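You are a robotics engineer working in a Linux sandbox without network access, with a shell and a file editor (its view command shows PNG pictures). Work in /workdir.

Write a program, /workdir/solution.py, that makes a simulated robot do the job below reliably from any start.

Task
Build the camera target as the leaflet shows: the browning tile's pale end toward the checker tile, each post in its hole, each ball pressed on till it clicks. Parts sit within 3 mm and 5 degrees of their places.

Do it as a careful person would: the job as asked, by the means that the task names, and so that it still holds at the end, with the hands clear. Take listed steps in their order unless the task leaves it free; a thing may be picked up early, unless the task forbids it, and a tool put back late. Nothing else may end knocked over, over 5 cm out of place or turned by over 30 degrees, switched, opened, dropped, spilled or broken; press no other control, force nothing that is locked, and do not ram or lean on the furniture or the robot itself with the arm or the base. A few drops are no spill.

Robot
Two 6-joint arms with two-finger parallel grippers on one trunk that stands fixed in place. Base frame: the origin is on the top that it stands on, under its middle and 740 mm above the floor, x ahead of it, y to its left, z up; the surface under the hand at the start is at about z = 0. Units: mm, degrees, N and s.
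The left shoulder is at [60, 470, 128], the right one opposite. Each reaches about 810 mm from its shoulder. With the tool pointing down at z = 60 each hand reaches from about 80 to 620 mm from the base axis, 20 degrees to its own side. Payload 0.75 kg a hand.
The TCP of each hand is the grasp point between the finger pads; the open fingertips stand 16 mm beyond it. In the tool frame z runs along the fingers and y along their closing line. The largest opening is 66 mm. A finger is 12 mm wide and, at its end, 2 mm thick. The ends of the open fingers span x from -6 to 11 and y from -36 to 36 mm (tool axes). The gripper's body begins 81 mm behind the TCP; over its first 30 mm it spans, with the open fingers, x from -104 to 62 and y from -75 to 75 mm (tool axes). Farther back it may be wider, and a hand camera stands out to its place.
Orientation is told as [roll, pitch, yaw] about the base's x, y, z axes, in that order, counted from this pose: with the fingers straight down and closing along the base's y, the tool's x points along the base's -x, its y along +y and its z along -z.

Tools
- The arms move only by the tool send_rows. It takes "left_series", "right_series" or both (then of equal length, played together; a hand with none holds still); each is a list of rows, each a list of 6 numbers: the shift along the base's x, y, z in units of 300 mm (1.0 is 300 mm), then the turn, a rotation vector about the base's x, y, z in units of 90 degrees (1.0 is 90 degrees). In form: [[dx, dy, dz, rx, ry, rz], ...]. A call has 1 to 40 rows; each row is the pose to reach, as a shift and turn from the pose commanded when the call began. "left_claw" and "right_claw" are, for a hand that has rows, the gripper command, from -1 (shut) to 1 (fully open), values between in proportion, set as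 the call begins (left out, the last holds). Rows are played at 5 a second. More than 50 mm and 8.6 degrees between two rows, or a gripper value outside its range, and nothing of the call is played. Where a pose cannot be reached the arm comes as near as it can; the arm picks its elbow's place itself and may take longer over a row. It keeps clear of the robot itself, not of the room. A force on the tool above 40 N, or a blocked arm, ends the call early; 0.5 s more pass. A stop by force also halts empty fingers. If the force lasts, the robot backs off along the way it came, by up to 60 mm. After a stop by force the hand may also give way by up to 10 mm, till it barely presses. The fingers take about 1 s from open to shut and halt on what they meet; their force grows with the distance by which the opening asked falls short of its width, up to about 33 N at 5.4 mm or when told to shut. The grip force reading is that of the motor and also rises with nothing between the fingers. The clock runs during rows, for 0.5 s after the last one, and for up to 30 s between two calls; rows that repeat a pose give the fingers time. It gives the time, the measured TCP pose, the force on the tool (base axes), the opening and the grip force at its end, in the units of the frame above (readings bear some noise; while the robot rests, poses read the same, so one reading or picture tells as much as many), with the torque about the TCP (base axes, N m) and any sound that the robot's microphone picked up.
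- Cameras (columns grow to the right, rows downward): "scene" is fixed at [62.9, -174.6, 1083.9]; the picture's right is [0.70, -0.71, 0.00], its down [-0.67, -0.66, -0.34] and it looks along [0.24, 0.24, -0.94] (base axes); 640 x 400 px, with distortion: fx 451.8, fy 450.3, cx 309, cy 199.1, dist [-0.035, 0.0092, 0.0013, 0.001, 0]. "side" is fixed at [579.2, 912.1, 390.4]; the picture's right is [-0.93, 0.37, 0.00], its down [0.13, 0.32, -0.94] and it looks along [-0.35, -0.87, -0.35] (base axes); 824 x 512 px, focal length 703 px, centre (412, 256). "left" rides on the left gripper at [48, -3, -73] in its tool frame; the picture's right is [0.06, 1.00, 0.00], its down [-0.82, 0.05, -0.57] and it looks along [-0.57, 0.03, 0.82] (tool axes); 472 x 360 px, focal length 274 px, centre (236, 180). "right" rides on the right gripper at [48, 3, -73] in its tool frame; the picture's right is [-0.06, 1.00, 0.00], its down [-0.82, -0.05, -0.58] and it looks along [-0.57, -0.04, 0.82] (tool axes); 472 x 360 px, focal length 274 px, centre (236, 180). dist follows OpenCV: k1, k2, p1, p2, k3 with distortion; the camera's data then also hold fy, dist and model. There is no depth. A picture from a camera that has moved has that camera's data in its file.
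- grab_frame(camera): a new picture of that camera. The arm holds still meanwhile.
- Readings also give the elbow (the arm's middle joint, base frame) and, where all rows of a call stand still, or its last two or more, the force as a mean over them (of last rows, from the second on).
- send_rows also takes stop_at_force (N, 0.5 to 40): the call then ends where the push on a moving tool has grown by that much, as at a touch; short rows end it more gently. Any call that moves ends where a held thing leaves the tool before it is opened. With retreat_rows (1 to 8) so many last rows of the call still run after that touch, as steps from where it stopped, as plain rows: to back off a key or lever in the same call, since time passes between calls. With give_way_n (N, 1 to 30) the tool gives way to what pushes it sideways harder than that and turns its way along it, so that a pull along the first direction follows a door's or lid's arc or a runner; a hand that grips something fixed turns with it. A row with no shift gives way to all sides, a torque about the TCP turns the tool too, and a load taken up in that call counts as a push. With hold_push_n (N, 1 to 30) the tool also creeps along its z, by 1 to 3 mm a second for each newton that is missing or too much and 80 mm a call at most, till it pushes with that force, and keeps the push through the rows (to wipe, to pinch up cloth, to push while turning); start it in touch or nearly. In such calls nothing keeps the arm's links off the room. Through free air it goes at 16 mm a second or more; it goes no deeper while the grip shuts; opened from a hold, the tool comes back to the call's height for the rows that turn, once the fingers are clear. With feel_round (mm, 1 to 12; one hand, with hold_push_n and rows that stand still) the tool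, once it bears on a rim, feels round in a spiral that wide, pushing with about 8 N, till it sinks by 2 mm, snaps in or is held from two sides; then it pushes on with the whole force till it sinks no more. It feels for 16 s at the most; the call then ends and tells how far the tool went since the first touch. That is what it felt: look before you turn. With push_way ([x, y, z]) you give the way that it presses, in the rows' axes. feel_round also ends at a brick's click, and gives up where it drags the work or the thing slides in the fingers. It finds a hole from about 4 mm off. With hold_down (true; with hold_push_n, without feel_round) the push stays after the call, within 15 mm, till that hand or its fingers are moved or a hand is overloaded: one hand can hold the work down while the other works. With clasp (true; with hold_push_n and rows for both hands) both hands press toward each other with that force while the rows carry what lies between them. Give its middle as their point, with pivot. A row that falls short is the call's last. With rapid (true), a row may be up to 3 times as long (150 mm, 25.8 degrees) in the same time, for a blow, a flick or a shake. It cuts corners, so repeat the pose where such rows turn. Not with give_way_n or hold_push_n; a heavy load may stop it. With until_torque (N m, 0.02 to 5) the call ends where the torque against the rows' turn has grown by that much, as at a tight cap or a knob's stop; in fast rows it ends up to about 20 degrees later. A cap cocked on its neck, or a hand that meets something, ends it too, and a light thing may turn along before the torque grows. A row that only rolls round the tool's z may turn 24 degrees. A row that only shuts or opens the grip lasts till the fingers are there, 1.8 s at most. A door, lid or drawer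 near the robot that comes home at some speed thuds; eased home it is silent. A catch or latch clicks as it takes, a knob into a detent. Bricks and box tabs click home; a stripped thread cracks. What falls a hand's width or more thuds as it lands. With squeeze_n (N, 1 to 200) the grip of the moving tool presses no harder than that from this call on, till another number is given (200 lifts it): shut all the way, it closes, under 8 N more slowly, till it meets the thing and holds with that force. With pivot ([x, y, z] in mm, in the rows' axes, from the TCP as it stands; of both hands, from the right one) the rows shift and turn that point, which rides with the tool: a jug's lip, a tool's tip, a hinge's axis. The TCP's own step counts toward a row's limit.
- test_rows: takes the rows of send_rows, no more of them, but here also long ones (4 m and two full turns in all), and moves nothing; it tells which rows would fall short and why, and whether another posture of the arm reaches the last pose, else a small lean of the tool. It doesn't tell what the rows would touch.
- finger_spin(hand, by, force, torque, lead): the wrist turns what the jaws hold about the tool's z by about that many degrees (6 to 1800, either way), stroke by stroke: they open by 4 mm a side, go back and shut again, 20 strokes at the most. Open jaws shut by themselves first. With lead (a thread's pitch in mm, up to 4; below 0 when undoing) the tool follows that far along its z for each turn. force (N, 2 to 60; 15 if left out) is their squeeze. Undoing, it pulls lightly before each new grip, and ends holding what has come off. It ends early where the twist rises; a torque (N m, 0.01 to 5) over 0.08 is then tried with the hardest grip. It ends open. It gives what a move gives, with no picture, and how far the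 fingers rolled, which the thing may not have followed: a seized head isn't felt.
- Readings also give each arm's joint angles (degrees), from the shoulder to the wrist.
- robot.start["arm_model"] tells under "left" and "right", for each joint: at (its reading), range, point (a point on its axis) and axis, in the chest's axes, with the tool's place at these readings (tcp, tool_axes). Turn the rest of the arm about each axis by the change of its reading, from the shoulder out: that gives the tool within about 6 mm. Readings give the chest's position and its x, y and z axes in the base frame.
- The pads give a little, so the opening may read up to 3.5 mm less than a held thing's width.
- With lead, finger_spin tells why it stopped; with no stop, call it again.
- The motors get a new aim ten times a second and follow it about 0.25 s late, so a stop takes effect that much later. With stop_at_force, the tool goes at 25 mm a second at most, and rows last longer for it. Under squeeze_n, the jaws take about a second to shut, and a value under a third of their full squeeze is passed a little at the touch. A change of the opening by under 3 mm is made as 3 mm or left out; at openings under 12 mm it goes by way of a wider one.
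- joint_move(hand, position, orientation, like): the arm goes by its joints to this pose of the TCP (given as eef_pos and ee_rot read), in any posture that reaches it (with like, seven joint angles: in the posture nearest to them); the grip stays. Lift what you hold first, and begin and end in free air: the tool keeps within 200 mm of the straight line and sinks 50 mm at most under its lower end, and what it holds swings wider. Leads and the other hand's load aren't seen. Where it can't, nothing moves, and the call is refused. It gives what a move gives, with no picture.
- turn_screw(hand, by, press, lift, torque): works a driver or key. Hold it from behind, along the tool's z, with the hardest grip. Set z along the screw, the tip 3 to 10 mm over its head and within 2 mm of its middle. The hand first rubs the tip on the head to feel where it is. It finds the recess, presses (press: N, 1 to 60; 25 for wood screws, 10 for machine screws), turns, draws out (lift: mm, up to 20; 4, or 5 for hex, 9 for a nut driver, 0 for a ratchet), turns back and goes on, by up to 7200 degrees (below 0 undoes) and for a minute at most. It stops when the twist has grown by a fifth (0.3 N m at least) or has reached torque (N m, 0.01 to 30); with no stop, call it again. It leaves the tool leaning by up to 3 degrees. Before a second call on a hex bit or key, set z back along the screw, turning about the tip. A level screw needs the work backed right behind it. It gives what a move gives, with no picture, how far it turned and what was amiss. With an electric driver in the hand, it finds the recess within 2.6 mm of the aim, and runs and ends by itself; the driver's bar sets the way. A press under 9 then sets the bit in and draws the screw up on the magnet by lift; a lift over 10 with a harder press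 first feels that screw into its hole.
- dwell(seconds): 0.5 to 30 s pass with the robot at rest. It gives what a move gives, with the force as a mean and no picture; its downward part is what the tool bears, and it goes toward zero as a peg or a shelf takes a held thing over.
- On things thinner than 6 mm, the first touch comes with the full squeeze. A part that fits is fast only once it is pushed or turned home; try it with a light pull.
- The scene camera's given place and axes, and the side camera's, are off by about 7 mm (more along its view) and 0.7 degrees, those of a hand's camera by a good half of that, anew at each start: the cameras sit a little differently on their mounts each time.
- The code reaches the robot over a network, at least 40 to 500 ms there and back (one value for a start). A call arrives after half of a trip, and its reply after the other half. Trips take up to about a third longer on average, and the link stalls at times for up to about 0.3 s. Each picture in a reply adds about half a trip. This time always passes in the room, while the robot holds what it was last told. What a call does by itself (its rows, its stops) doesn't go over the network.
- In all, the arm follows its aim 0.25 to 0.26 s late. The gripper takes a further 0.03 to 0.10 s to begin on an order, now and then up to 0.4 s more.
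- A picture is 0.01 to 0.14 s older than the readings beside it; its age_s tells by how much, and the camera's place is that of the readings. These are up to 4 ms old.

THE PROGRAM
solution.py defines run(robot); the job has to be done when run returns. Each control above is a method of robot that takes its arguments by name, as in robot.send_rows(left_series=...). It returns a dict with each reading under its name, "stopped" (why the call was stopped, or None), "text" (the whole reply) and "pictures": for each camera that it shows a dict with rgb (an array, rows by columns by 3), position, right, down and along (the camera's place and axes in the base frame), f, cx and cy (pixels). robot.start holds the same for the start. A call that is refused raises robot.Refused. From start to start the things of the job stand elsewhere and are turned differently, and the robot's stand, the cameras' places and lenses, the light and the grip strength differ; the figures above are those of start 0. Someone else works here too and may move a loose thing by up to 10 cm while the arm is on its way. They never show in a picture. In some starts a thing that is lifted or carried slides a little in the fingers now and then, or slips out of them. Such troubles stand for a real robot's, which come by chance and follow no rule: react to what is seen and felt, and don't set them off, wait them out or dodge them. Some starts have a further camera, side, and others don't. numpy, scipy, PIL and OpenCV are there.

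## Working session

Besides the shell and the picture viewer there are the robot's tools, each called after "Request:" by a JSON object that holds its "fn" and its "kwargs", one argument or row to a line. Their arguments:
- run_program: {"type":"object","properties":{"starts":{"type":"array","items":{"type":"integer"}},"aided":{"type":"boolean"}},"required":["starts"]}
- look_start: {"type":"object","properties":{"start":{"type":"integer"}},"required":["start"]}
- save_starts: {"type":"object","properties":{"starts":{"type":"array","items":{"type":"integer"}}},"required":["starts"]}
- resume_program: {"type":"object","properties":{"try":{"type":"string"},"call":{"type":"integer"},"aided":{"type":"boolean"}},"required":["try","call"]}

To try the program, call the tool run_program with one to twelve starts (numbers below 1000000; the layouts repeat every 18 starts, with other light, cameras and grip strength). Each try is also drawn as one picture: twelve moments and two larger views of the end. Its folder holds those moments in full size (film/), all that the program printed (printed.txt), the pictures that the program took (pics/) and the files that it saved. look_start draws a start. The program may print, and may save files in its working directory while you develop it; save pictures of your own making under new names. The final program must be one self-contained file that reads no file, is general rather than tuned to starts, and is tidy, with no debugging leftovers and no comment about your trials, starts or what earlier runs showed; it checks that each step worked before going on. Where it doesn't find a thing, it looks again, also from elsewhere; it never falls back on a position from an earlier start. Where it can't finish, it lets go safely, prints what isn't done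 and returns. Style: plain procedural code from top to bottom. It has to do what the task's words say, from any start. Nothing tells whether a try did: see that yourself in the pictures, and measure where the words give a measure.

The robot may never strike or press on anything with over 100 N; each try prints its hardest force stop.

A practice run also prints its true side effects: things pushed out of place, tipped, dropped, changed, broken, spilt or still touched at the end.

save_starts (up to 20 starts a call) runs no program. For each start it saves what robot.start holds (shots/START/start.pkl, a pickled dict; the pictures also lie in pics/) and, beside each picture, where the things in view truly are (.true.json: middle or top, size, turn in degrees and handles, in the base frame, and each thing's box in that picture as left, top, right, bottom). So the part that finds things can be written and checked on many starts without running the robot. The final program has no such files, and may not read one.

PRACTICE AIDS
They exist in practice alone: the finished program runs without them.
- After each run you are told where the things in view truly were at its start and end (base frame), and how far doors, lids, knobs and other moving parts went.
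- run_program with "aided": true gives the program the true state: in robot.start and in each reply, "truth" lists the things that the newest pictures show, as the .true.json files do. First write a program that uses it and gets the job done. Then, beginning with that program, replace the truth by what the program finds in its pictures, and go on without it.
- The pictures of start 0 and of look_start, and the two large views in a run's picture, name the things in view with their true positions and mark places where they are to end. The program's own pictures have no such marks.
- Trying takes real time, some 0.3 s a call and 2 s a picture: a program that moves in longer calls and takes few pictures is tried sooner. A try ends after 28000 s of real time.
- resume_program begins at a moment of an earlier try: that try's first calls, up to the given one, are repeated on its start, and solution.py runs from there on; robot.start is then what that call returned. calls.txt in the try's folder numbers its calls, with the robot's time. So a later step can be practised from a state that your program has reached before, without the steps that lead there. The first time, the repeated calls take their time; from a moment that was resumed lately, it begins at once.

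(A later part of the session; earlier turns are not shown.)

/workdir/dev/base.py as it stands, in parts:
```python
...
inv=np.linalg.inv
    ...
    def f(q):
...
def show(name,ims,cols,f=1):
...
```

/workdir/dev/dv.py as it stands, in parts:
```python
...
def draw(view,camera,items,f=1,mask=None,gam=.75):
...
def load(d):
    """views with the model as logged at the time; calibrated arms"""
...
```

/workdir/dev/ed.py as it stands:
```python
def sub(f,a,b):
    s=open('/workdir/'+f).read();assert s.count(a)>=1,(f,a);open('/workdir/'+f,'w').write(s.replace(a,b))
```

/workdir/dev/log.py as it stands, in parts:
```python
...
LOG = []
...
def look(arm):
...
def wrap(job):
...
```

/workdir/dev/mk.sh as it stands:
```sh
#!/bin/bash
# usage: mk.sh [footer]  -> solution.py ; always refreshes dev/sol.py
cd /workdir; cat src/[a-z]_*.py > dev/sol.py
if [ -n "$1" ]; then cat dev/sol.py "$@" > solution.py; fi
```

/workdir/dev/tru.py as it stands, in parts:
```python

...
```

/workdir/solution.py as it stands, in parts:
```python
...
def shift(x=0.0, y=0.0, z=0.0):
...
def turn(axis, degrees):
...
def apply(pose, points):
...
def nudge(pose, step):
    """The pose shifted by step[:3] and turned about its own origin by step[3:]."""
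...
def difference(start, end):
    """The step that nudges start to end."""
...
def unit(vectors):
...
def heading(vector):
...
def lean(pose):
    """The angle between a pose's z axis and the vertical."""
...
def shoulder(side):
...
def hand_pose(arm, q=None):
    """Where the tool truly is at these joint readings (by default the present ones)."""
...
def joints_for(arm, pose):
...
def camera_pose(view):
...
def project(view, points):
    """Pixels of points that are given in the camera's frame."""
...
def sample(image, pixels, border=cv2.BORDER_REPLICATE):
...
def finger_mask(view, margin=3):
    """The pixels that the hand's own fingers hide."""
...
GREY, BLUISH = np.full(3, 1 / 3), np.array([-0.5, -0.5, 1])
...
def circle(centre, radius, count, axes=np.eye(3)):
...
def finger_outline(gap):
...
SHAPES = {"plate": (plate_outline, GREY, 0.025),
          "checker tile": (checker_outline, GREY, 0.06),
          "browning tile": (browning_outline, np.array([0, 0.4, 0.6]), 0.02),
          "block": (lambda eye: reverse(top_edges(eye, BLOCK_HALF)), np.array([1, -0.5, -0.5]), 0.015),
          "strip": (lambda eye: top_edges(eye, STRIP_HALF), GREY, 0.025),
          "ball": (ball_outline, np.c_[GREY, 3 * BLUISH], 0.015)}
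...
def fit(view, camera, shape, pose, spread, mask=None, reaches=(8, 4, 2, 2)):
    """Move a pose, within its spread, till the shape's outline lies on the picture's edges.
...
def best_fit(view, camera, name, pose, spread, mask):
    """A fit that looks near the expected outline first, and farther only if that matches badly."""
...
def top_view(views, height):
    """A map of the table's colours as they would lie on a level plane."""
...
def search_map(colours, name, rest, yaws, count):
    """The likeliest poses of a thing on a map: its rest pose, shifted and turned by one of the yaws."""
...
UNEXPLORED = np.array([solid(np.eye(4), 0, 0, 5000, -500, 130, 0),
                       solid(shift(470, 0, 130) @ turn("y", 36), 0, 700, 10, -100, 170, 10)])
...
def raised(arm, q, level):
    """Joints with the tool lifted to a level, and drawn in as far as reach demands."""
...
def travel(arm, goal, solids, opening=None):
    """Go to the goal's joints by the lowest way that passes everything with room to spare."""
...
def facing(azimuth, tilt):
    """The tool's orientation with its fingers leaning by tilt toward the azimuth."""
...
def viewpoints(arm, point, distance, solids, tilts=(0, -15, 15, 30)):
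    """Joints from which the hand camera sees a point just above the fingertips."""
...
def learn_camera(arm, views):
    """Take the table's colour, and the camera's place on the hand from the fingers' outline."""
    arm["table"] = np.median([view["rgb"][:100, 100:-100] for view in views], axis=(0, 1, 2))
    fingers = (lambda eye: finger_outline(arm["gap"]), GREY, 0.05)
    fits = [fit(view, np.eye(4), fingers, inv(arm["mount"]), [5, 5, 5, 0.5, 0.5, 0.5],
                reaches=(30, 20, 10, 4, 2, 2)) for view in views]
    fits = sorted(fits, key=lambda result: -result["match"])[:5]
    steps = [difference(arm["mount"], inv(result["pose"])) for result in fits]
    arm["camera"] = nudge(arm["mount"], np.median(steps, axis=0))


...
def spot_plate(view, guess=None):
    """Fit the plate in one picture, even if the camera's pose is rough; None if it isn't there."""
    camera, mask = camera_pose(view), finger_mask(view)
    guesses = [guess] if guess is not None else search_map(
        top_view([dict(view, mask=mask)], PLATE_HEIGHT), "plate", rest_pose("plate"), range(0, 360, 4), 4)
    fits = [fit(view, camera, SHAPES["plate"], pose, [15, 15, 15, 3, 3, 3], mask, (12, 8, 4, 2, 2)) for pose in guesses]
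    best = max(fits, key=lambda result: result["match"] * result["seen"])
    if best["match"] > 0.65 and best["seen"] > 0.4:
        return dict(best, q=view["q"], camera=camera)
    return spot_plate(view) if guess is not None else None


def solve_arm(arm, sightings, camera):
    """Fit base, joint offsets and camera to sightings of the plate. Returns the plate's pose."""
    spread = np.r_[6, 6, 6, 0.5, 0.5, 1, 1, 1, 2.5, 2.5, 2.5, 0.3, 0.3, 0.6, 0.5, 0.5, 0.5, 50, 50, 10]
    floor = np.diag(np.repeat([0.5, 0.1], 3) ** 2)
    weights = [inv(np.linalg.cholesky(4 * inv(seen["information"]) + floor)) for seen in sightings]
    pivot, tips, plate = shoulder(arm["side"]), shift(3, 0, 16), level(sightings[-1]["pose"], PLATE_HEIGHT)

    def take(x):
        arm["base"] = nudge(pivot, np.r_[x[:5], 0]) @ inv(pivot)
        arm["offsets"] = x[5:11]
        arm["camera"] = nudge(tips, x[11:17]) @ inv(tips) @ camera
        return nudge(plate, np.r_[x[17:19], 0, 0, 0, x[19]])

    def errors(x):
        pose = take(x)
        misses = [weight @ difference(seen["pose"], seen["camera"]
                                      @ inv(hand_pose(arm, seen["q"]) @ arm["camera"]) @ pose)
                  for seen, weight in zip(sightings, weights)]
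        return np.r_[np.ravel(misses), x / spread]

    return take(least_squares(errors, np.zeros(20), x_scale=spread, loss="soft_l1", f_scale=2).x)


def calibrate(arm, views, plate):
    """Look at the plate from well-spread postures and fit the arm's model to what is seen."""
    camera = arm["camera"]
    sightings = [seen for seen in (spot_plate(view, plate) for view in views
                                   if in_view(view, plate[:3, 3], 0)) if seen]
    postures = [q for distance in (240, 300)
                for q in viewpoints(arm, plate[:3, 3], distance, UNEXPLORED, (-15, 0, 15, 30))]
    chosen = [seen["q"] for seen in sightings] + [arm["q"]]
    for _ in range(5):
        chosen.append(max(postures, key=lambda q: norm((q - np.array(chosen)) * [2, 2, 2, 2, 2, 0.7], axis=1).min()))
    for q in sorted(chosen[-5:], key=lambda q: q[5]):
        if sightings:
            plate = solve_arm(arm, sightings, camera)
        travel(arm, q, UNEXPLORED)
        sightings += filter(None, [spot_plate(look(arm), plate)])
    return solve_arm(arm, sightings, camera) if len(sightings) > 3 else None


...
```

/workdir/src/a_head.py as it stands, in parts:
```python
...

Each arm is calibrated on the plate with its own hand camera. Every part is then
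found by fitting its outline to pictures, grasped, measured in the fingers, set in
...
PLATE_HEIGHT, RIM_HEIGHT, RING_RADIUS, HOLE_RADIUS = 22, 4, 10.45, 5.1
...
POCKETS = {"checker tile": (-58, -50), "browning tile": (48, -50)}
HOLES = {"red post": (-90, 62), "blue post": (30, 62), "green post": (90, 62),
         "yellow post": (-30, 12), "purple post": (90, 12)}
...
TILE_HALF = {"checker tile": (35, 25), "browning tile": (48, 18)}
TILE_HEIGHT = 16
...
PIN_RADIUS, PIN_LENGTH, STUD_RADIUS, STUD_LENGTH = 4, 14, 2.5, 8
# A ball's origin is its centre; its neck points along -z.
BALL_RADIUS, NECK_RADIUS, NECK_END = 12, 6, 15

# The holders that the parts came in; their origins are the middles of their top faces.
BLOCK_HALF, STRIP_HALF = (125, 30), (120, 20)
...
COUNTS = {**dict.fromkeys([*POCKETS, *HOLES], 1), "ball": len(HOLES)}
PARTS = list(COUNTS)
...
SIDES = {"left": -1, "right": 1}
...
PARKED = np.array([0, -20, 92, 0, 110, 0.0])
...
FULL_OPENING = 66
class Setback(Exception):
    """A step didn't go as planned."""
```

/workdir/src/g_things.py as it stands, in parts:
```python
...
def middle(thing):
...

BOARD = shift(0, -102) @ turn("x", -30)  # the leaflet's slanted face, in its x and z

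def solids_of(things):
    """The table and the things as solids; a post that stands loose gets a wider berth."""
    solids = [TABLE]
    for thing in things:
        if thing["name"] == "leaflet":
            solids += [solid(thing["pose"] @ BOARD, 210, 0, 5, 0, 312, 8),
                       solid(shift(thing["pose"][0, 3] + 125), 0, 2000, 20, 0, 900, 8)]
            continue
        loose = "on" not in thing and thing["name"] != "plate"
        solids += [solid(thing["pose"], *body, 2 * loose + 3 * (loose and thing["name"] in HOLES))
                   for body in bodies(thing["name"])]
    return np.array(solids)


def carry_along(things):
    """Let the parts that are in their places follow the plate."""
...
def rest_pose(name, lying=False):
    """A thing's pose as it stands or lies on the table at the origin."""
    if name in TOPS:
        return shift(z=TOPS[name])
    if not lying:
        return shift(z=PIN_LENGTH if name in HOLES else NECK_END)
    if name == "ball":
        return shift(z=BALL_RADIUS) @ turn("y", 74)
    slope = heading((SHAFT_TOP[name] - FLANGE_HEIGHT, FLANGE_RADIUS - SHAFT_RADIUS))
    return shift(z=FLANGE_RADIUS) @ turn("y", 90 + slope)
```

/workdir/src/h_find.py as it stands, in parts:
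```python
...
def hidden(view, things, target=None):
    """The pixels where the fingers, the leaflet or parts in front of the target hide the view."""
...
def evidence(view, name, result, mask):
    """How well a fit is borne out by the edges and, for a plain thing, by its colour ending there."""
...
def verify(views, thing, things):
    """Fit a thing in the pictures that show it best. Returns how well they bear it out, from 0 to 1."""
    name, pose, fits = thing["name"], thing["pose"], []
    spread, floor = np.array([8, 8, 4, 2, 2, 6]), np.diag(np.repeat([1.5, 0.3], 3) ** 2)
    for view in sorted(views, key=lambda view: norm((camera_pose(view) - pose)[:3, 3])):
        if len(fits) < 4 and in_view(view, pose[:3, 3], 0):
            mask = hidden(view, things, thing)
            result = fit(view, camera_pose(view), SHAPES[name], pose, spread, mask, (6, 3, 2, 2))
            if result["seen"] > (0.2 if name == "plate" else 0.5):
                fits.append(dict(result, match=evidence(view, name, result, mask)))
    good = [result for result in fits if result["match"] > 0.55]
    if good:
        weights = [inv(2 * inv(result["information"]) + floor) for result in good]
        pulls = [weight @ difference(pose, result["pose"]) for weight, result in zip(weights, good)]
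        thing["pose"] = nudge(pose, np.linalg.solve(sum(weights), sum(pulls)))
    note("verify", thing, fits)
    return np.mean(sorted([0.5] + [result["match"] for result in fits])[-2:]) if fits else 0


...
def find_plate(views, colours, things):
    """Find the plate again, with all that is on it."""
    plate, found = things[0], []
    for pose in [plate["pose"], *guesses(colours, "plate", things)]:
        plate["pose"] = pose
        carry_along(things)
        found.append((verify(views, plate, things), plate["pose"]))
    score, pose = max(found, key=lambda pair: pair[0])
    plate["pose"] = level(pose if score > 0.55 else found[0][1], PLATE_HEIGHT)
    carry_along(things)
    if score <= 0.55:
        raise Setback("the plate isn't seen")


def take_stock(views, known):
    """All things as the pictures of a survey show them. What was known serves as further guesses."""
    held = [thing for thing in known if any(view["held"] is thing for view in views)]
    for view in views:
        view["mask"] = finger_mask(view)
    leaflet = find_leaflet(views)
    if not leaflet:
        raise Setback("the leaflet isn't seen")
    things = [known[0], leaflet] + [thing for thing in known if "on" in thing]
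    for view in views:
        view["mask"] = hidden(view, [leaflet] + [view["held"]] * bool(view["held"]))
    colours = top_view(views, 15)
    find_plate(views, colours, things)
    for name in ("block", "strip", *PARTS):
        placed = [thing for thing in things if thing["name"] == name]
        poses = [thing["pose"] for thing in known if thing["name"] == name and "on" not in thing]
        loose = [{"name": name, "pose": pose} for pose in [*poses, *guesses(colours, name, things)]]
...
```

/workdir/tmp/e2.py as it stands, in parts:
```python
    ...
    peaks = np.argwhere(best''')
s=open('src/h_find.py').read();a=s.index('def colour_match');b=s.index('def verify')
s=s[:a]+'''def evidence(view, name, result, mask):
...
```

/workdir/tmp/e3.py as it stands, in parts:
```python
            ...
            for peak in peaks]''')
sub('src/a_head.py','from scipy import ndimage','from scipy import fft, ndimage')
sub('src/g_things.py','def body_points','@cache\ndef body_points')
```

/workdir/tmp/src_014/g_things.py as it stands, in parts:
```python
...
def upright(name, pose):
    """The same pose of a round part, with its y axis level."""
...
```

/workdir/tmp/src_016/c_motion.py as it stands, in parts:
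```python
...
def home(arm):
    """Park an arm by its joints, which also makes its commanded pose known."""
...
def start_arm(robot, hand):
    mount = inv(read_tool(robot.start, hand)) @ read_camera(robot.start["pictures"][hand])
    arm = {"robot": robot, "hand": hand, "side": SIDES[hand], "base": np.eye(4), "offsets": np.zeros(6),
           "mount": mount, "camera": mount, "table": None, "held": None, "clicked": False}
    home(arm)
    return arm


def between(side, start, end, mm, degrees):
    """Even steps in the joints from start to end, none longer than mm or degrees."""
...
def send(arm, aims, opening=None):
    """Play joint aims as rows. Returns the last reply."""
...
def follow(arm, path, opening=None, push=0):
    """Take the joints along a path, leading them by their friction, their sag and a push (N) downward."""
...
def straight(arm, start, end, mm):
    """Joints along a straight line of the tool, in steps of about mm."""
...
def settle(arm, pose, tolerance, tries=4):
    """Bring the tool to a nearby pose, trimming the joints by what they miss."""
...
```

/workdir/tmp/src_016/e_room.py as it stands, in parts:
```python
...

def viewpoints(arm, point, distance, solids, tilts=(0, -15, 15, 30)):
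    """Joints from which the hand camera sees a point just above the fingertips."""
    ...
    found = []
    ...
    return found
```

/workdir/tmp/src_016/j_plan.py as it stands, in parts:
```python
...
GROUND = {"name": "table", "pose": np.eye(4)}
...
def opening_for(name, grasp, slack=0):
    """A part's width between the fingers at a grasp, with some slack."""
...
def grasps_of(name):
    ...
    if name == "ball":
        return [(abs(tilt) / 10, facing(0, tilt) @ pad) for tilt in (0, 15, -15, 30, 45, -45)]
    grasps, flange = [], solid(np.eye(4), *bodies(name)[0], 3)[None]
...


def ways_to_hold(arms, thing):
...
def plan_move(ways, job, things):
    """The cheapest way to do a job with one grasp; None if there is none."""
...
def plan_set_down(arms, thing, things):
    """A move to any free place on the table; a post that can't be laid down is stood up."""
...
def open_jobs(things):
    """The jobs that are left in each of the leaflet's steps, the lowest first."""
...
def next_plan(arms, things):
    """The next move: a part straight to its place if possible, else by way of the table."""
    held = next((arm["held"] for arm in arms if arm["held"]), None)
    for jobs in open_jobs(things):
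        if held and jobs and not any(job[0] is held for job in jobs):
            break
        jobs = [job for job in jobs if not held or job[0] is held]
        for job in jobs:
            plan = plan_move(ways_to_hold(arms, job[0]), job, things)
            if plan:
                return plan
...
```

View /workdir/tmp/a.png

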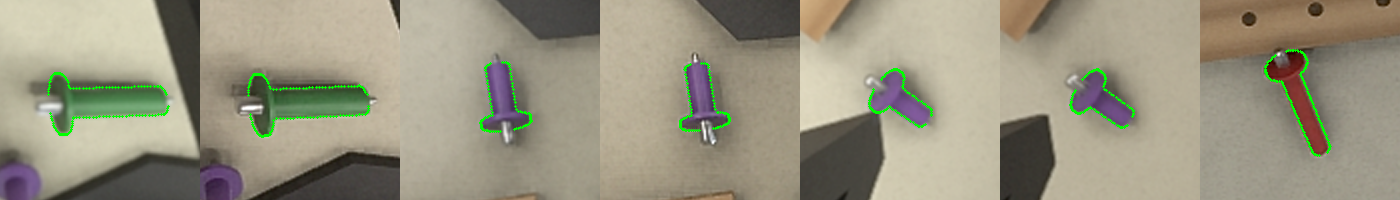

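```bash
cd /workdir; cat > src/f_calib.py <<'E'


# ---------------------------------------------------------------- survey and calibration

def survey(arm, aside):
    """Pictures of all of the table on the arm's side, from bearings that are turned aside by some degrees."""
    views = []
    for radius, height, tilt, bearings in ((175, 320, -12, (-30, 10, 50, 90)),
                                           (400, 300, 5, range(86, -21, -21))):
        for bearing in bearings:
            pose = (shoulder(arm["side"]) @ turn("z", arm["side"] * (bearing - aside))
                    @ shift(radius, 0, height - 128) @ facing(0, tilt))
            travel(arm, joints_for(arm, pose), UNEXPLORED, None if arm["held"] else FULL_OPENING)
            views.append(look(arm))
    travel(arm, PARKED, UNEXPLORED)
    return views


def learn_camera(arm, views):
    """Take the table's colour, and the camera's place on the hand from the fingers' outline."""
    arm["table"] = np.median([view["rgb"][:100, 100:-100] for view in views], axis=(0, 1, 2))
    fingers = (lambda eye: finger_outline(arm["gap"]), GREY, 0.05)
    fits = [fit(view, np.eye(4), fingers, inv(arm["mount"]), [5, 5, 5, 0.5, 0.5, 0.5],
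                None, (30, 20, 10, 4, 2, 2)) for view in views]
    fits = sorted(fits, key=lambda result: -result["match"])[:5]
    steps = [difference(arm["mount"], inv(result["pose"])) for result in fits]
    arm["camera"] = nudge(arm["mount"], np.median(steps, axis=0))


def level(pose, height):
    return shift(*pose[:2, 3], height) @ turn("z", heading(pose[:2, 0]))


def in_view(view, point):
    pixel = project(view, apply(inv(camera_pose(view)), point))
    return bool(np.all((pixel > 0) & (pixel < view["rgb"].shape[1::-1])))


def spot_plate(view, guess=None):
    """Fit the plate in one picture, even if the camera's pose is rough; None if it isn't there."""
    camera, mask = camera_pose(view), finger_mask(view)
    poses = [guess] if guess is not None else search_map(
        top_view([dict(view, mask=mask)], PLATE_HEIGHT), "plate", rest_pose("plate"), range(0, 360, 4), 4)
    fits = [fit(view, camera, SHAPES["plate"], pose, [15, 15, 15, 3, 3, 3], mask, (12, 8, 4, 2, 2))
            for pose in poses]
    best = max(fits, key=lambda result: result["match"] * result["seen"])
    if best["match"] > 0.65 and best["seen"] > 0.4:
        return dict(best, q=view["q"], camera=camera)
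    return spot_plate(view) if guess is not None else None


def first_sight(views):
    """The plate's rough pose, from the pictures that show most dark ground."""
    def darkness(view):
        dark = top_view([dict(view, mask=finger_mask(view))], PLATE_HEIGHT).mean(axis=2) < 0.5
        return cv2.erode(cv2.dilate(np.uint8(dark), np.ones((10, 10))), np.ones((30, 30))).sum()

    for view in sorted(views, key=darkness, reverse=True):
        seen = spot_plate(view)
        if seen:
            return level(seen["pose"], PLATE_HEIGHT)
    raise Setback("the plate isn't seen")


def disagreement(arm, seen, plate):
    """How far a sighting of the plate is from what the arm's model expects."""
    camera = hand_pose(arm, seen["q"]) @ arm["camera"]
    return difference(seen["pose"], seen["camera"] @ inv(camera) @ plate)


def solve_arm(arm, sightings, camera):
    """Fit base, joint offsets and camera to sightings of the plate. Returns the plate's pose."""
    spread = np.r_[6, 6, 6, 0.5, 0.5, 1, 1, 1, 2.5, 2.5, 2.5, 0.3, 0.3, 0.6, 0.5, 0.5, 0.5, 50, 50, 10]
    floor = np.diag(np.repeat([0.5, 0.1], 3) ** 2)
    weights = [inv(np.linalg.cholesky(4 * inv(seen["information"]) + floor)) for seen in sightings]
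    pivot, tips, plate = shoulder(arm["side"]), shift(3, 0, 16), level(sightings[-1]["pose"], PLATE_HEIGHT)

    def take(x):
        arm["base"] = nudge(pivot, np.r_[x[:5], 0]) @ inv(pivot)
        arm["offsets"] = x[5:11]
        arm["camera"] = nudge(tips, x[11:17]) @ inv(tips) @ camera
        return nudge(plate, np.r_[x[17:19], 0, 0, 0, x[19]])

    def errors(x):
        pose = take(x)
        misses = [weight @ disagreement(arm, seen, pose) for seen, weight in zip(sightings, weights)]
        return np.r_[np.ravel(misses), x / spread]

    return take(least_squares(errors, np.zeros(20), x_scale=spread, loss="soft_l1", f_scale=2).x)


def calibrate(arm, views, plate):
    """Look at the plate from well-spread postures and fit the arm's model to what is seen."""
    camera = arm["camera"]
    sightings = list(filter(None, [spot_plate(view, plate) for view in views if in_view(view, plate[:3, 3])]))
    postures = [q for distance in (240, 300)
                for q in viewpoints(arm, plate[:3, 3], distance, UNEXPLORED, (-15, 0, 15, 30))]
    postures = postures or [view["q"] for view in views]
    taken = [seen["q"] for seen in sightings] + [arm["q"]]
    for _ in range(5):
        taken.append(max(postures, key=lambda q: norm((q - taken) * [2, 2, 2, 2, 2, 0.7], axis=1).min()))
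    for q in sorted(taken[-5:], key=lambda q: q[5]):
        if sightings:
            plate = solve_arm(arm, sightings, camera)
        travel(arm, q, UNEXPLORED)
        sightings += filter(None, [spot_plate(look(arm), plate)])
    travel(arm, PARKED, UNEXPLORED)
    if len(sightings) < 4:
        raise Setback("the plate isn't seen often enough to calibrate on it")
    plate = solve_arm(arm, sightings, camera)
    note("calibrated", [norm(disagreement(arm, seen, plate)[:3]).round(1).item() for seen in sightings])
    if max(norm(disagreement(arm, seen, plate)[:3]) for seen in sightings) > 10:
        raise Setback("the sightings of the plate don't agree")
    return plate


def get_bearings(arms, surveys):
    """Calibrate both arms on the plate and bring them into one frame. Returns the plate."""
    for arm, views in zip(arms, surveys):
        arm.update(base=np.eye(4), offsets=np.zeros(6))
        learn_camera(arm, views)
    guess = first_sight(sum(surveys, []))
    poses = [calibrate(arm, views, guess) for arm, views in zip(arms, surveys)]
    plate = nudge(poses[0], difference(*poses) / 2)
    for arm, pose in zip(arms, poses):
        arm["base"] = plate @ inv(pose) @ arm["base"]
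    return {"name": "plate", "pose": plate}
E
cat > src/k_handle.py <<'E'


# ---------------------------------------------------------------- looking closely

def refit(view, thing, things, spread, least_seen=0.15):
    """Correct a thing's pose from a picture. Returns whether it was seen near there."""
    name, mask = thing["name"], hidden(view, things, thing)
    prior = level(thing["pose"], PLATE_HEIGHT) if name == "plate" else thing["pose"]
    result = best_fit(view, camera_pose(view), name, prior, spread, mask)
    note("refit", thing, result)
    found = result["seen"] > least_seen and max(result["match"], evidence(view, name, result, mask)) > 0.62
    if found:
        thing["pose"] = result["pose"]
    return found


def refit_plate(view, things, spread):
    found = refit(view, things[0], things, [spread, spread, 0.5, 0.08, 0.08, spread / 5], 0.04)
    carry_along(things)
    return found


def refit_held(view, spread):
    """Correct the held part's pose in the fingers from a picture. Returns whether it was seen there."""
    thing = view["held"]
    result = best_fit(view, view["arm"]["camera"], thing["name"], thing["in_hand"], spread, finger_mask(view))
    note("held", dict(thing, pose=thing["in_hand"]), result)
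    if result["match"] > 0.45:
        thing["in_hand"] = result["pose"]
    return result["match"] > 0.45


def neck_pose(view, ball):
    """A loose ball's pose, upright or fallen over, by where a picture shows its dark neck."""
    camera, centre = camera_pose(view), ball["pose"][:3, 3]
    poses = [shift(*centre)] + [shift(*centre) @ turn("z", yaw) @ turn("y", BALL_FALL) for yaw in range(0, 360, 4)]
    neck = np.vstack([circle((0, 0, z), NECK_RADIUS - 1, 16)[:, :3] for z in (3 - NECK_END, 1 - NECK_END)])
    points, sight = np.array([apply(pose, neck) for pose in poses]), centre - camera[:3, 3]
    beside = norm(np.cross(unit(points - camera[:3, 3]), sight), axis=2) > BALL_RADIUS + 0.5
    in_front = (points - centre) @ sight < 0
    grey = (sample(view["rgb"], project(view, apply(inv(camera), points))) / view["arm"]["table"]).mean(axis=2)
    darkness = (0.55 - grey / np.median(grey)).clip(-0.15, 0.15)
    scores = (darkness * (beside | in_front)).sum(axis=1)
    note("neck", scores[0].round(2), scores[1:].max().round(2), 4 * scores[1:].argmax(), grey.min().round(2))
    return poses[np.argmax(scores)] if scores.max() > max(scores[0], 0) + 0.5 else poses[0]


def inspect(arm, thing, near, things, opening=None):
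    """Before the hand goes down to near some joints, see from above that a thing is still there."""
    solids = solids_of([other for other in things if other is not arm["held"]])
    point = hand_pose(arm, near)[:3, 3] if thing is things[0] else middle(thing)
    postures = viewpoints(arm, point, 230, solids) or viewpoints(arm, point, 300, solids)
    for q in sorted(postures, key=lambda q: norm((q - near) * [2, 2, 2, 2, 2, 1]))[:12:4]:
        travel(arm, q, solids, opening)
        view = look(arm)
        found = arm["held"] and refit_plate(view, things, 3)
        if thing is not things[0]:
            found = refit(view, thing, things, np.ones(6) if "on" in thing else [8, 8, 5, 1, 1, 4])
        if found:
            return view
    raise Setback(f"the {thing['name']} isn't where it was")


# ---------------------------------------------------------------- picking up

def grip(arm, opening):
    return send(arm, [arm["aim"]] * 5, opening)


def holds(arm, name, grasp):
    return abs(arm["gap"] - opening_for(name, grasp) + 1.5) < 3.5


def let_go(arm):
    """Ease off, open the fingers and draw them back."""
    follow(arm, [arm["q"]])
    thing, arm["held"] = arm["held"], None
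    grip(arm, opening_for(thing["name"], inv(thing["in_hand"]), 12))
    follow(arm, straight(arm, hand_pose(arm), hand_pose(arm) @ shift(z=-50), 12))


def pick(plan, things):
    """Take a part as planned; a ball that doesn't lie as was thought is left for a new plan."""
    arm, thing, grasp = plan["arm"], plan["thing"], plan["grasp"]
    name = thing["name"]
    view = inspect(arm, thing, joints_for(arm, thing["pose"] @ grasp), things, opening_for(name, grasp, 24))
    if name == "ball" and lean(inv(thing["pose"]) @ (seen := neck_pose(view, thing))) > 20:
        thing["pose"] = seen
        return
    travel(arm, joints_for(arm, thing["pose"] @ grasp @ shift(z=-50)), solids_of(things))
    for back in (25, 0):
        if not refit(look(arm), thing, things, [5, 5, 3, 1, 1, 4]):
            raise Setback(f"the {name} isn't where it was")
        settle(arm, thing["pose"] @ grasp @ shift(z=-back), 0.7 + back / 20)
    grip(arm, 0)
    note("gap", arm)
    if not holds(arm, name, grasp):
        raise Setback(f"the fingers missed the {name}")
    taken_at = hand_pose(arm)
    arm["held"], arm["tries"], thing["in_hand"] = thing, 0, inv(taken_at) @ thing["pose"]
    follow(arm, straight(arm, taken_at, shift(z=35) @ taken_at, 12))
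    if not refit_held(look(arm), [3, 1.5, 3, 1, 4, 1]):
        follow(arm, straight(arm, hand_pose(arm), taken_at, 6))
        let_go(arm)
        raise Setback(f"the {name} isn't in the fingers as it should be")


# ---------------------------------------------------------------- putting in place

def aim_at(arm, goal, height=0):
    """The tool pose that holds the part at a height over a goal."""
    return shift(z=height) @ goal @ inv(arm["held"]["in_hand"])


def offset_from(arm, goal):
    """How far the held part is from a goal."""
    return difference(goal, hand_pose(arm) @ arm["held"]["in_hand"])[:3]


def goal_of(plan):
    return plan["on"]["pose"] @ plan["local"]


def line_up(plan, things, height, aside=(0, 0)):
    """Look at the held part and at its place, and bring the one to a height over the other."""
    arm, support = plan["arm"], plan["on"]
    view = look(arm)
    seen = refit_held(view, [1, 0.5, 1, 1, 3, 1])
    if support is not GROUND:
        if not seen:
            raise Setback(f"the {plan['thing']['name']} isn't in the fingers as it should be")
        refit_plate(view, things, 1.5)
    if support["name"] in HOLES:
        refit(view, support, things, [0.7, 0.7, 0.3, 1, 1, 1], 0.05)
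    settle(arm, shift(*aside) @ aim_at(arm, goal_of(plan), height), 0.7 + height / 40)


def lower(arm, goal, height):
    """Lower the held part to a height over its goal. Returns the height that it got to."""
    aim = shift(*offset_from(arm, goal)[:2].clip(-0.5, 0.5)) @ aim_at(arm, goal, height)
    follow(arm, straight(arm, hand_pose(arm), aim, 1.5))
    note("lower", offset_from(arm, goal))
    return offset_from(arm, goal)[2]


def press(arm, goal, force):
    """Press the held part down where it is. Returns its height over the goal."""
    aim = shift(*offset_from(arm, goal)[:2]) @ aim_at(arm, goal)
    follow(arm, [joints_for(arm, aim)] * 2, push=force)
    note("press", force, offset_from(arm, goal))
    return offset_from(arm, goal)[2]


def corner_first(arm, goal, corner):
    """Joints that dip one corner of a tile into its pocket, draw it against the rim and level the tile."""
    half = np.array(TILE_HALF[arm["held"]["name"]])
    pivot, slopes = shift(*corner * half, -TILE_HEIGHT), np.degrees(4.5 / (2 * half)) * corner
    poses = [hand_pose(arm)]
    for outward, height, tilt in ((-2.2, 7, 1), (-2.2, 1.2, 1), (2, 1.2, 1), (2, 0.8, 0.5), (2, 0, 0), (0, -1.5, 0)):
        tipped = shift(*outward * corner, height) @ turn("y", tilt * slopes[0]) @ turn("x", -tilt * slopes[1])
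        poses.append(aim_at(arm, goal @ pivot @ tipped @ inv(pivot)))
    return [q for start, end in zip(poses, poses[1:]) for q in straight(arm, start, end, 1.2)]


def seat_tile(arm, goal, attempt):
    """Set a tile into its pocket, leading with another corner at each attempt."""
    paths = [corner_first(arm, goal, corner) for corner in np.array([(1, 1), (-1, -1), (1, -1), (-1, 1)])]
    rooms = [min(map(joint_room, path)) for path in paths]
    paths = [path for path, room in zip(paths, rooms) if room >= min(max(rooms), 0)]
    follow(arm, paths[attempt % len(paths)])
    note("corner", offset_from(arm, goal))
    return press(arm, goal, 4) < 1.3


def seat_round(arm, goal, entry):
    """Slide a post into its hole, or a ball onto its stud and press till it clicks."""
    if lower(arm, goal, entry - 4.5) > entry - 1.5 or lower(arm, goal, entry - 8) > entry - 3.5:
        return False
    lower(arm, goal, -1)
    if arm["held"]["name"] in HOLES:
        return press(arm, goal, 4) < 2 or press(arm, goal, 10) < 2
    for force in range(8, 33, 4):
        if not arm["clicked"]:
            press(arm, goal, force)
    return arm["clicked"]


def seat(plan, things, entry):
    """Set the held part in its place; if it doesn't go in, lift it, look again and aim a little aside.

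    The aims form a spiral that is drawn out along the camera's view, where the pictures tell least.
    """
    arm, name = plan["arm"], plan["thing"]["name"]
    sight = unit(goal_of(plan) - hand_pose(arm) @ arm["camera"])
    sight = unit((goal_of(plan) - hand_pose(arm) @ arm["camera"])[:3, 3])[:2]
    arm["clicked"] = False
    for attempt in range(8 if name in POCKETS else 20):
        aside = turn("z", 137.5 * attempt)[:2, 0] * 0.42 * np.sqrt(max(attempt - 1, 0))
        aside += 2.5 * (aside @ sight) * sight
        line_up(plan, things, entry + 3, aside)
        goal = goal_of(plan)
        note("at", offset_from(arm, goal), aside)
        if seat_tile(arm, goal, attempt) if name in POCKETS else seat_round(arm, shift(*aside) @ goal, entry):
            return
        lower(arm, shift(*aside) @ goal, entry + 6)
        if arm["clicked"]:
            return
    raise Setback(f"the {name} won't go into its place")


def place(plan, things):
    """Put the held part down as planned, let go and see that it stays there."""
    arm, thing, support = plan["arm"], plan["thing"], plan["on"]
    name, entry = thing["name"], 0
    if support is not GROUND:
        entry = RIM_HEIGHT if name in POCKETS else PIN_LENGTH if name in HOLES else STUD_LENGTH
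        inspect(arm, support, joints_for(arm, aim_at(arm, goal_of(plan))), things)
    arm["tries"] += 1
    solids = solids_of([other for other in things if other is not thing])
    travel(arm, joints_for(arm, aim_at(arm, goal_of(plan), entry + 30)), solids)
    line_up(plan, things, entry + 10)
    if support is GROUND:
        lower(arm, goal_of(plan), -2)
    else:
        seat(plan, things, entry)
        thing.update(on=support, local=plan["local"])
    thing["pose"] = goal_of(plan)
    let_go(arm)
    if not refit(look(arm), thing, things, [5, 5, 2, 1, 1, 4] if support is GROUND else np.ones(6)):
        raise Setback(f"the {name} isn't seen where it was put")
    miss = difference(goal_of(plan), thing["pose"])
    note("miss", miss)
    if support is things[0] and (norm(miss[:3]) > 3.5 or norm(miss[3:]) > 2.5):
        del thing["on"]
        raise Setback(f"the {name} doesn't sit right")
    carry_along(things)
E
cat > src/m_main.py <<'E'


# ---------------------------------------------------------------- the job

def build(arms, things):
    """Move parts till none is left that can be moved to its place."""
    last = None
    for _ in range(30):
        plan = next_plan(arms, things)
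        if last and not (plan and plan["arm"] is last):
            travel(last, PARKED, solids_of(things))
        if not plan:
            return
        last = plan["arm"]
        note("plan", plan)
        if not last["held"]:
            pick(plan, things)
        if last["held"]:
            place(plan, things)
    raise Setback("the parts have been moved too often")


def withdraw(arm):
    """After a setback: open fingers that hold nothing, lift the hand straight up and park it."""
    for _ in range(3):
        try:
            if arm["held"] and not holds(arm, arm["held"]["name"], inv(arm["held"]["in_hand"])):
                arm["held"] = None
            if not arm["held"]:
                grip(arm, min(arm["gap"] + 12, FULL_OPENING))
            follow(arm, between(arm["side"], arm["q"], raised(arm, arm["q"], 260), 25, 6))
            travel(arm, PARKED, UNEXPLORED)
            return home(arm)
        except (Setback, arm["robot"].Refused) as setback:
            print("Setback:", setback)


def give_up(arms, things):
    """Set down what is still held and tell what isn't done."""
    for arm in arms:
        if arm["held"]:
            try:
                plan = plan_set_down(arms, arm["held"], things)
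                if plan:
                    place(plan, things)
            except (Setback, arm["robot"].Refused) as setback:
                print("Setback:", setback)
            withdraw(arm)
    print("Not in place:", ", ".join(lacking(in_place(things))) or "nothing, but the last check is missing")


def run(robot):
    arms, things = [start_arm(robot, hand) for hand in SIDES], []
    for attempt in range(12):
        try:
            surveys = [survey(arm, 7 * (attempt % 3)) for arm in arms]
            things = take_stock(sum(surveys, []), things or [get_bearings(arms, surveys)])
            note("stock", things)
            if not lacking(in_place(things)):
                print("The camera target is built.")
                return
            # Parts that aren't found are looked for from other bearings before the work goes on.
            if not lacking(things) or attempt % 3 == 2:
                build(arms, things)
        except (Setback, robot.Refused) as setback:
            print("Setback:", setback)
            note("SETBACK", setback)
            for arm in arms:
                withdraw(arm)
    give_up(arms, things)
E
cat > tmp/e4.py <<'E'
import sys;sys.path.insert(0,'dev')
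from ed import sub
sub('src/k_handle.py','''    sight = unit(goal_of(plan) - hand_pose(arm) @ arm["camera"])
''','')
sub('src/k_handle.py','''        if arm["clicked"]:
            return
    raise''','''    raise''')
sub('src/h_find.py','in_view(view, pose[:3, 3], 0)','in_view(view, pose[:3, 3])')
sub('src/h_find.py','''[known[0], leaflet] + [thing for thing in known if "on" in thing]''','''[known[0], leaflet] + in_place(known)''')
sub('src/a_head.py','''BALL_RADIUS, NECK_RADIUS, NECK_END = 12, 6, 15
''','''BALL_RADIUS, NECK_RADIUS, NECK_END = 12, 6, 15
BALL_FALL = 70  # how far it leans when it has fallen over
''')
sub('src/g_things.py','''    if name == "ball":
        return shift(z=BALL_RADIUS) @ turn("y", 74)
''','')
sub('src/g_things.py','''    """A thing's pose as it stands or lies on the table at the origin."""''','''    """A thing's pose on the table at the origin; a post may stand on its pin or lie."""''')
sub('src/g_things.py','''BOARD = shift''','''def in_place(things):
    return [thing for thing in things if "on" in thing]


def lacking(things):
    """The names of the parts that aren't among the things."""
    names = [thing["name"] for thing in things]
    return [name for name in PARTS for _ in range(COUNTS[name] - names.count(name))]


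BOARD = shift''')
sub('src/g_things.py','''    for thing in things:
        if "on" in thing:
            thing["pose"] = thing["on"]["pose"] @ thing["local"]''','''    for thing in in_place(things):
        thing["pose"] = thing["on"]["pose"] @ thing["local"]''')
sub('src/c_motion.py','''"held": None, "clicked": False}''','''"held": None, "tries": 0, "clicked": False}''')
sub('src/j_plan.py','''    for jobs in open_jobs(things):
        if held and jobs and not any(job[0] is held for job in jobs):
            break
        jobs = [job for job in jobs if not held or job[0] is held]
        for job in jobs:
            plan = plan_move(ways_to_hold(arms, job[0]), job, things)
''','''    if any(arm["held"] and arm["tries"] > 1 for arm in arms):
        return plan_set_down(arms, held, things)
    for jobs in open_jobs(things):
        if held and jobs and not any(job[0] is held for job in jobs):
            break
        jobs = [job for job in jobs if not held or job[0] is held]
        for job in jobs:
            # A ball that has fallen over is stood on its neck first, which makes the neck's way exact.
            fallen = job[0]["name"] == "ball" and lean(job[0]["pose"]) > 30
            plan = not fallen and plan_move(ways_to_hold(arms, job[0]), job, things)
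''')
sub('src/j_plan.py','for tilt in (0, 15, -15, 30, 45, -45)]','for tilt in (0, 15, -15, 30, 45, -45, 65, -65)]')
E
python tmp/e4.py
cat > dev/x6.py <<'E'

NOTES=open('notes.txt','w')
def say(*a): print(robot_.n,*a,file=NOTES,flush=True)
def note(k,*a):
    if k in('refit','held'):
        t,r=a;say('  ',k,t['name'][:5],'m%.2f s%.2f'%(r['match'],r['seen']),difference(t['pose'],r['pose']));LOG.append(dict(k='fit',n=robot_.n,what=k,name=t['name'],prior=t['pose'].copy(),res=r))
    elif k=='gap': say('   gap',a[0]['gap'])
    elif k=='plan':
        p=a[0];say('PLAN',p['thing']['name'],p['thing']['pose'][:3,3],'->',p['on']['name'],p['arm']['hand'],180-lean(p['grasp']).round(),'cost %.1f'%p['cost'],robot_.clock)
    elif k=='verify': a[0]['dbg']=[round(float(f['match']),2) for f in a[1]]
    elif k=='candidate':
        if a[1]>.55: say('   cand',a[0]['name'],a[0]['pose'][:3,3],round(lean(a[0]['pose'])),'on'*('on' in a[0]),'%.2f'%a[1],a[2],a[0].get('dbg'))
    elif k=='stock':
        say('STOCK','lacking',lacking(a[0]),'placed',len(in_place(a[0])));LOG.append(dict(k='stock',n=robot_.n,things=[dict(name=t['name'],pose=t['pose'].copy(),on='on' in t) for t in a[0]]))
        if lacking(a[0]): print('lacking',robot_.n,lacking(a[0]))
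    elif k=='SETBACK': say(k,*a);print('  at',robot_.n)
    else: say('  ',k,*a)
_run=run
def job(robot):
    global robot_;robot_=robot
    _run(robot)
run=wrap(job)
E
dev/mk.sh dev/log.py dev/x6.py; python -m pyflakes solution.py 2>/dev/null | head; cat > tmp/d9.py <<'E'
import sys;sys.path.insert(0,'dev')
from dv import *
for d in sys.argv[1:]:
    L,arms,V=load(d);V={v['n']:v for v in V};last=-9;o=[]
    sol.note=lambda k,*a:o.append('%.1f/%.1f'%a[:2])
    for e in L:
        if e['k']=='fit' and e['name']=='ball' and e['what']=='refit' and e['res']['pose'][2,3]<40:
            neck_pose(V[e['n']],{'pose':e['res']['pose']})
    print(d[-2:],*o)
E
python tmp/d9.py runs/016_*
```

```text
54 0.0/-2.7 0.0/0.5 0.0/0.1 0.8/3.5 1.8/0.0 2.1/0.0 0.0/0.3 0.0/0.0 0.0/0.0 0.0/2.5 0.6/3.3 0.9/1.9 0.0/-1.0 0.0/-0.8 0.0/-0.4 0.0/-0.8 0.0/-1.0 0.0/-0.8 0.0/-0.4
59 0.0/-2.7 0.0/-0.2 0.0/-0.4 0.0/0.0 0.0/0.0 0.0/0.0 0.6/2.6 0.8/1.9 0.9/1.2 0.0/0.0 0.0/0.0 0.0/0.0 0.0/-0.9 0.0/-0.8 0.0/-0.2
61 0.0/0.0 0.0/0.0 0.0/0.0 0.0/-2.7 0.0/3.0 0.0/1.8 0.0/2.6 0.8/3.8 0.8/2.8 0.0/0.0 0.0/0.0 0.0/0.0 0.0/-2.7 0.0/-2.1 0.0/-1.8 0.0/-2.1 0.0/-1.0 0.0/-0.8 0.0/-0.4
67
```

```bash
cd /workdir; cat > tmp/d9.py <<'E'
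import sys;sys.path.insert(0,'dev')
from dv import *
ims=[]
for d in sys.argv[1:]:
    L,arms,V=load(d);V={v['n']:v for v in V};last=-9;o=[]
    sol.note=lambda k,*a:o.append('%.1f/%.1f'%a[:2])
    for e in L:
        if e['k']=='fit' and e['name']=='ball' and e['what']=='refit' and e['res']['pose'][2,3]<40:
            v=V[e['n']];P=e['res']['pose'];c=apply(inv(camera_pose(v)),P[:3,3])
            if norm(c)<190: continue
            p=neck_pose(v,{'pose':P});u=project(v,c).astype(int)
            im=draw(v,camera_pose(v),[(SHAPES['ball'],P)],3)
            for w in project(v,apply(inv(camera_pose(v))@p,circle((0,0,-14),5,16)[:,:3])): cv2.circle(im,tuple(int(x) for x in (w+.5)*3),0,(255,0,0),-1)
            im=np.pad(im,((90,90),(90,90),(0,0)))[u[1]*3:u[1]*3+180,u[0]*3:u[0]*3+180].copy();cv2.putText(im,o[-1]+' el%.0f'%np.degrees(np.arcsin(unit((camera_pose(v)-P)[:3,3])[2])),(2,12),0,.45,(255,0,0));ims.append(im)
show('tmp/a.png',ims,8)
E
python tmp/d9.py runs/016_*
```

```text
(no output)
```

View /workdir/tmp/a.png

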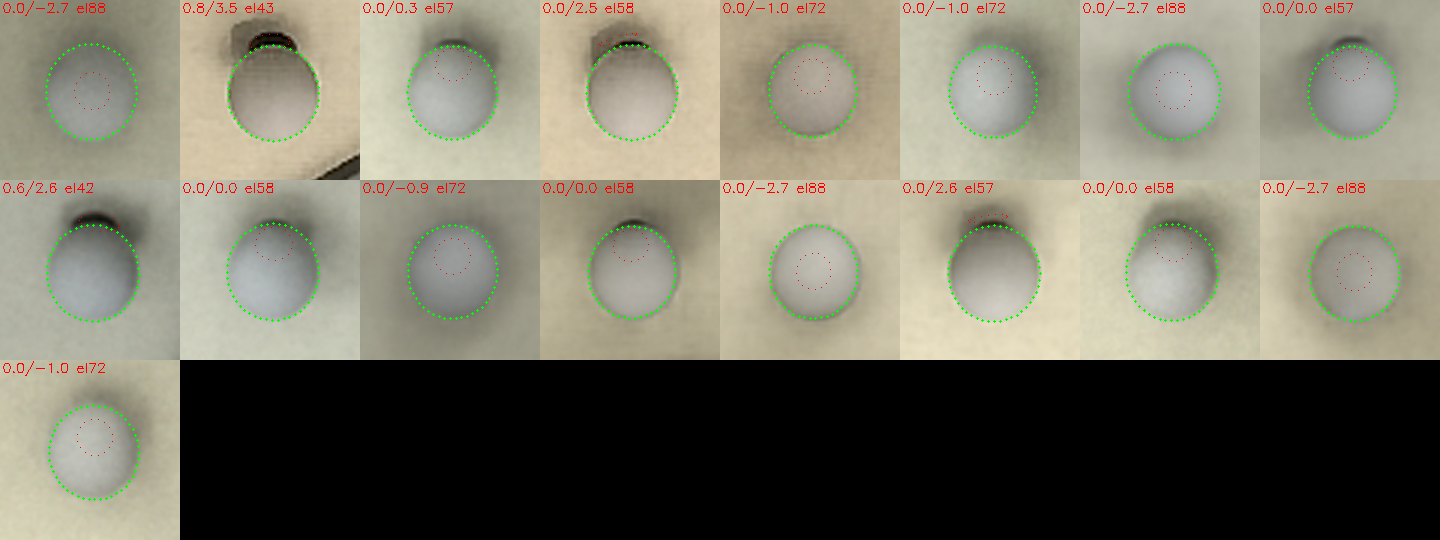

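```bash
cd /workdir; cat > tmp/e5.py <<'E'
import sys;sys.path.insert(0,'dev')
from ed import sub
f='src/k_handle.py'
s=open(f).read();a=s.index('def neck_pose');b=s.index('def inspect')
s=s[:a]+'''def neck_pose(view, ball):
    """A loose ball's pose: fallen over if its dark neck shows beside it, else upright."""
    camera, centre = camera_pose(view), ball["pose"][:3, 3]
    poses = [shift(*centre) @ turn("z", yaw) @ turn("y", BALL_FALL) for yaw in range(0, 360, 4)]
    neck = np.vstack([circle((0, 0, z), NECK_RADIUS - 1, 16)[:, :3] for z in (3 - NECK_END, 1 - NECK_END)])
    points = np.array([apply(pose, neck) for pose in poses])
    rays, sight = unit(points - camera[:3, 3]), centre - camera[:3, 3]
    telling = ((norm(np.cross(rays, sight), axis=2) > BALL_RADIUS + 0.5)
               & (norm(np.cross(rays, sight - [0, 0, NECK_END]), axis=2) > NECK_RADIUS + 3))
    grey = (sample(view["rgb"], project(view, apply(inv(camera), points))) / view["arm"]["table"]).mean(axis=2)
    scores = ((0.55 - grey / np.median(grey)).clip(-0.15, 0.15) * telling).sum(axis=1)
    note("neck", scores.max().round(2), 4 * scores.argmax(), grey.min().round(2))
    return poses[scores.argmax()] if scores.max() > 1 else shift(*centre)


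'''+s[b:]
open(f,'w').write(s)
sub(f,'''    postures = viewpoints(arm, point, 230, solids) or viewpoints(arm, point, 300, solids)
''','''    postures = (viewpoints(arm, point, 230, solids, (0, -15)) or viewpoints(arm, point, 230, solids, (15, 30))
                or viewpoints(arm, point, 300, solids, (0, 15, 30)))
''')
sub('src/e_room.py','solids, tilts=(0, -15, 15, 30))','solids, tilts)')
sub('tmp/d9.py',"'%.1f/%.1f'%a[:2]","'%.1f'%a[0]")
sub('tmp/d9.py',"ims.append(im)","ims.append(im);print(o[-1],end=' ')")
E
python tmp/e5.py; dev/mk.sh dev/log.py dev/x6.py; python tmp/d9.py runs/016_*
```

```text
-2.7 0.0 0.0 0.6 -1.0 -1.0 -2.7 0.0 0.4 0.0 -0.9 0.0 -2.7 0.0 0.0 -2.7 -1.0 
```

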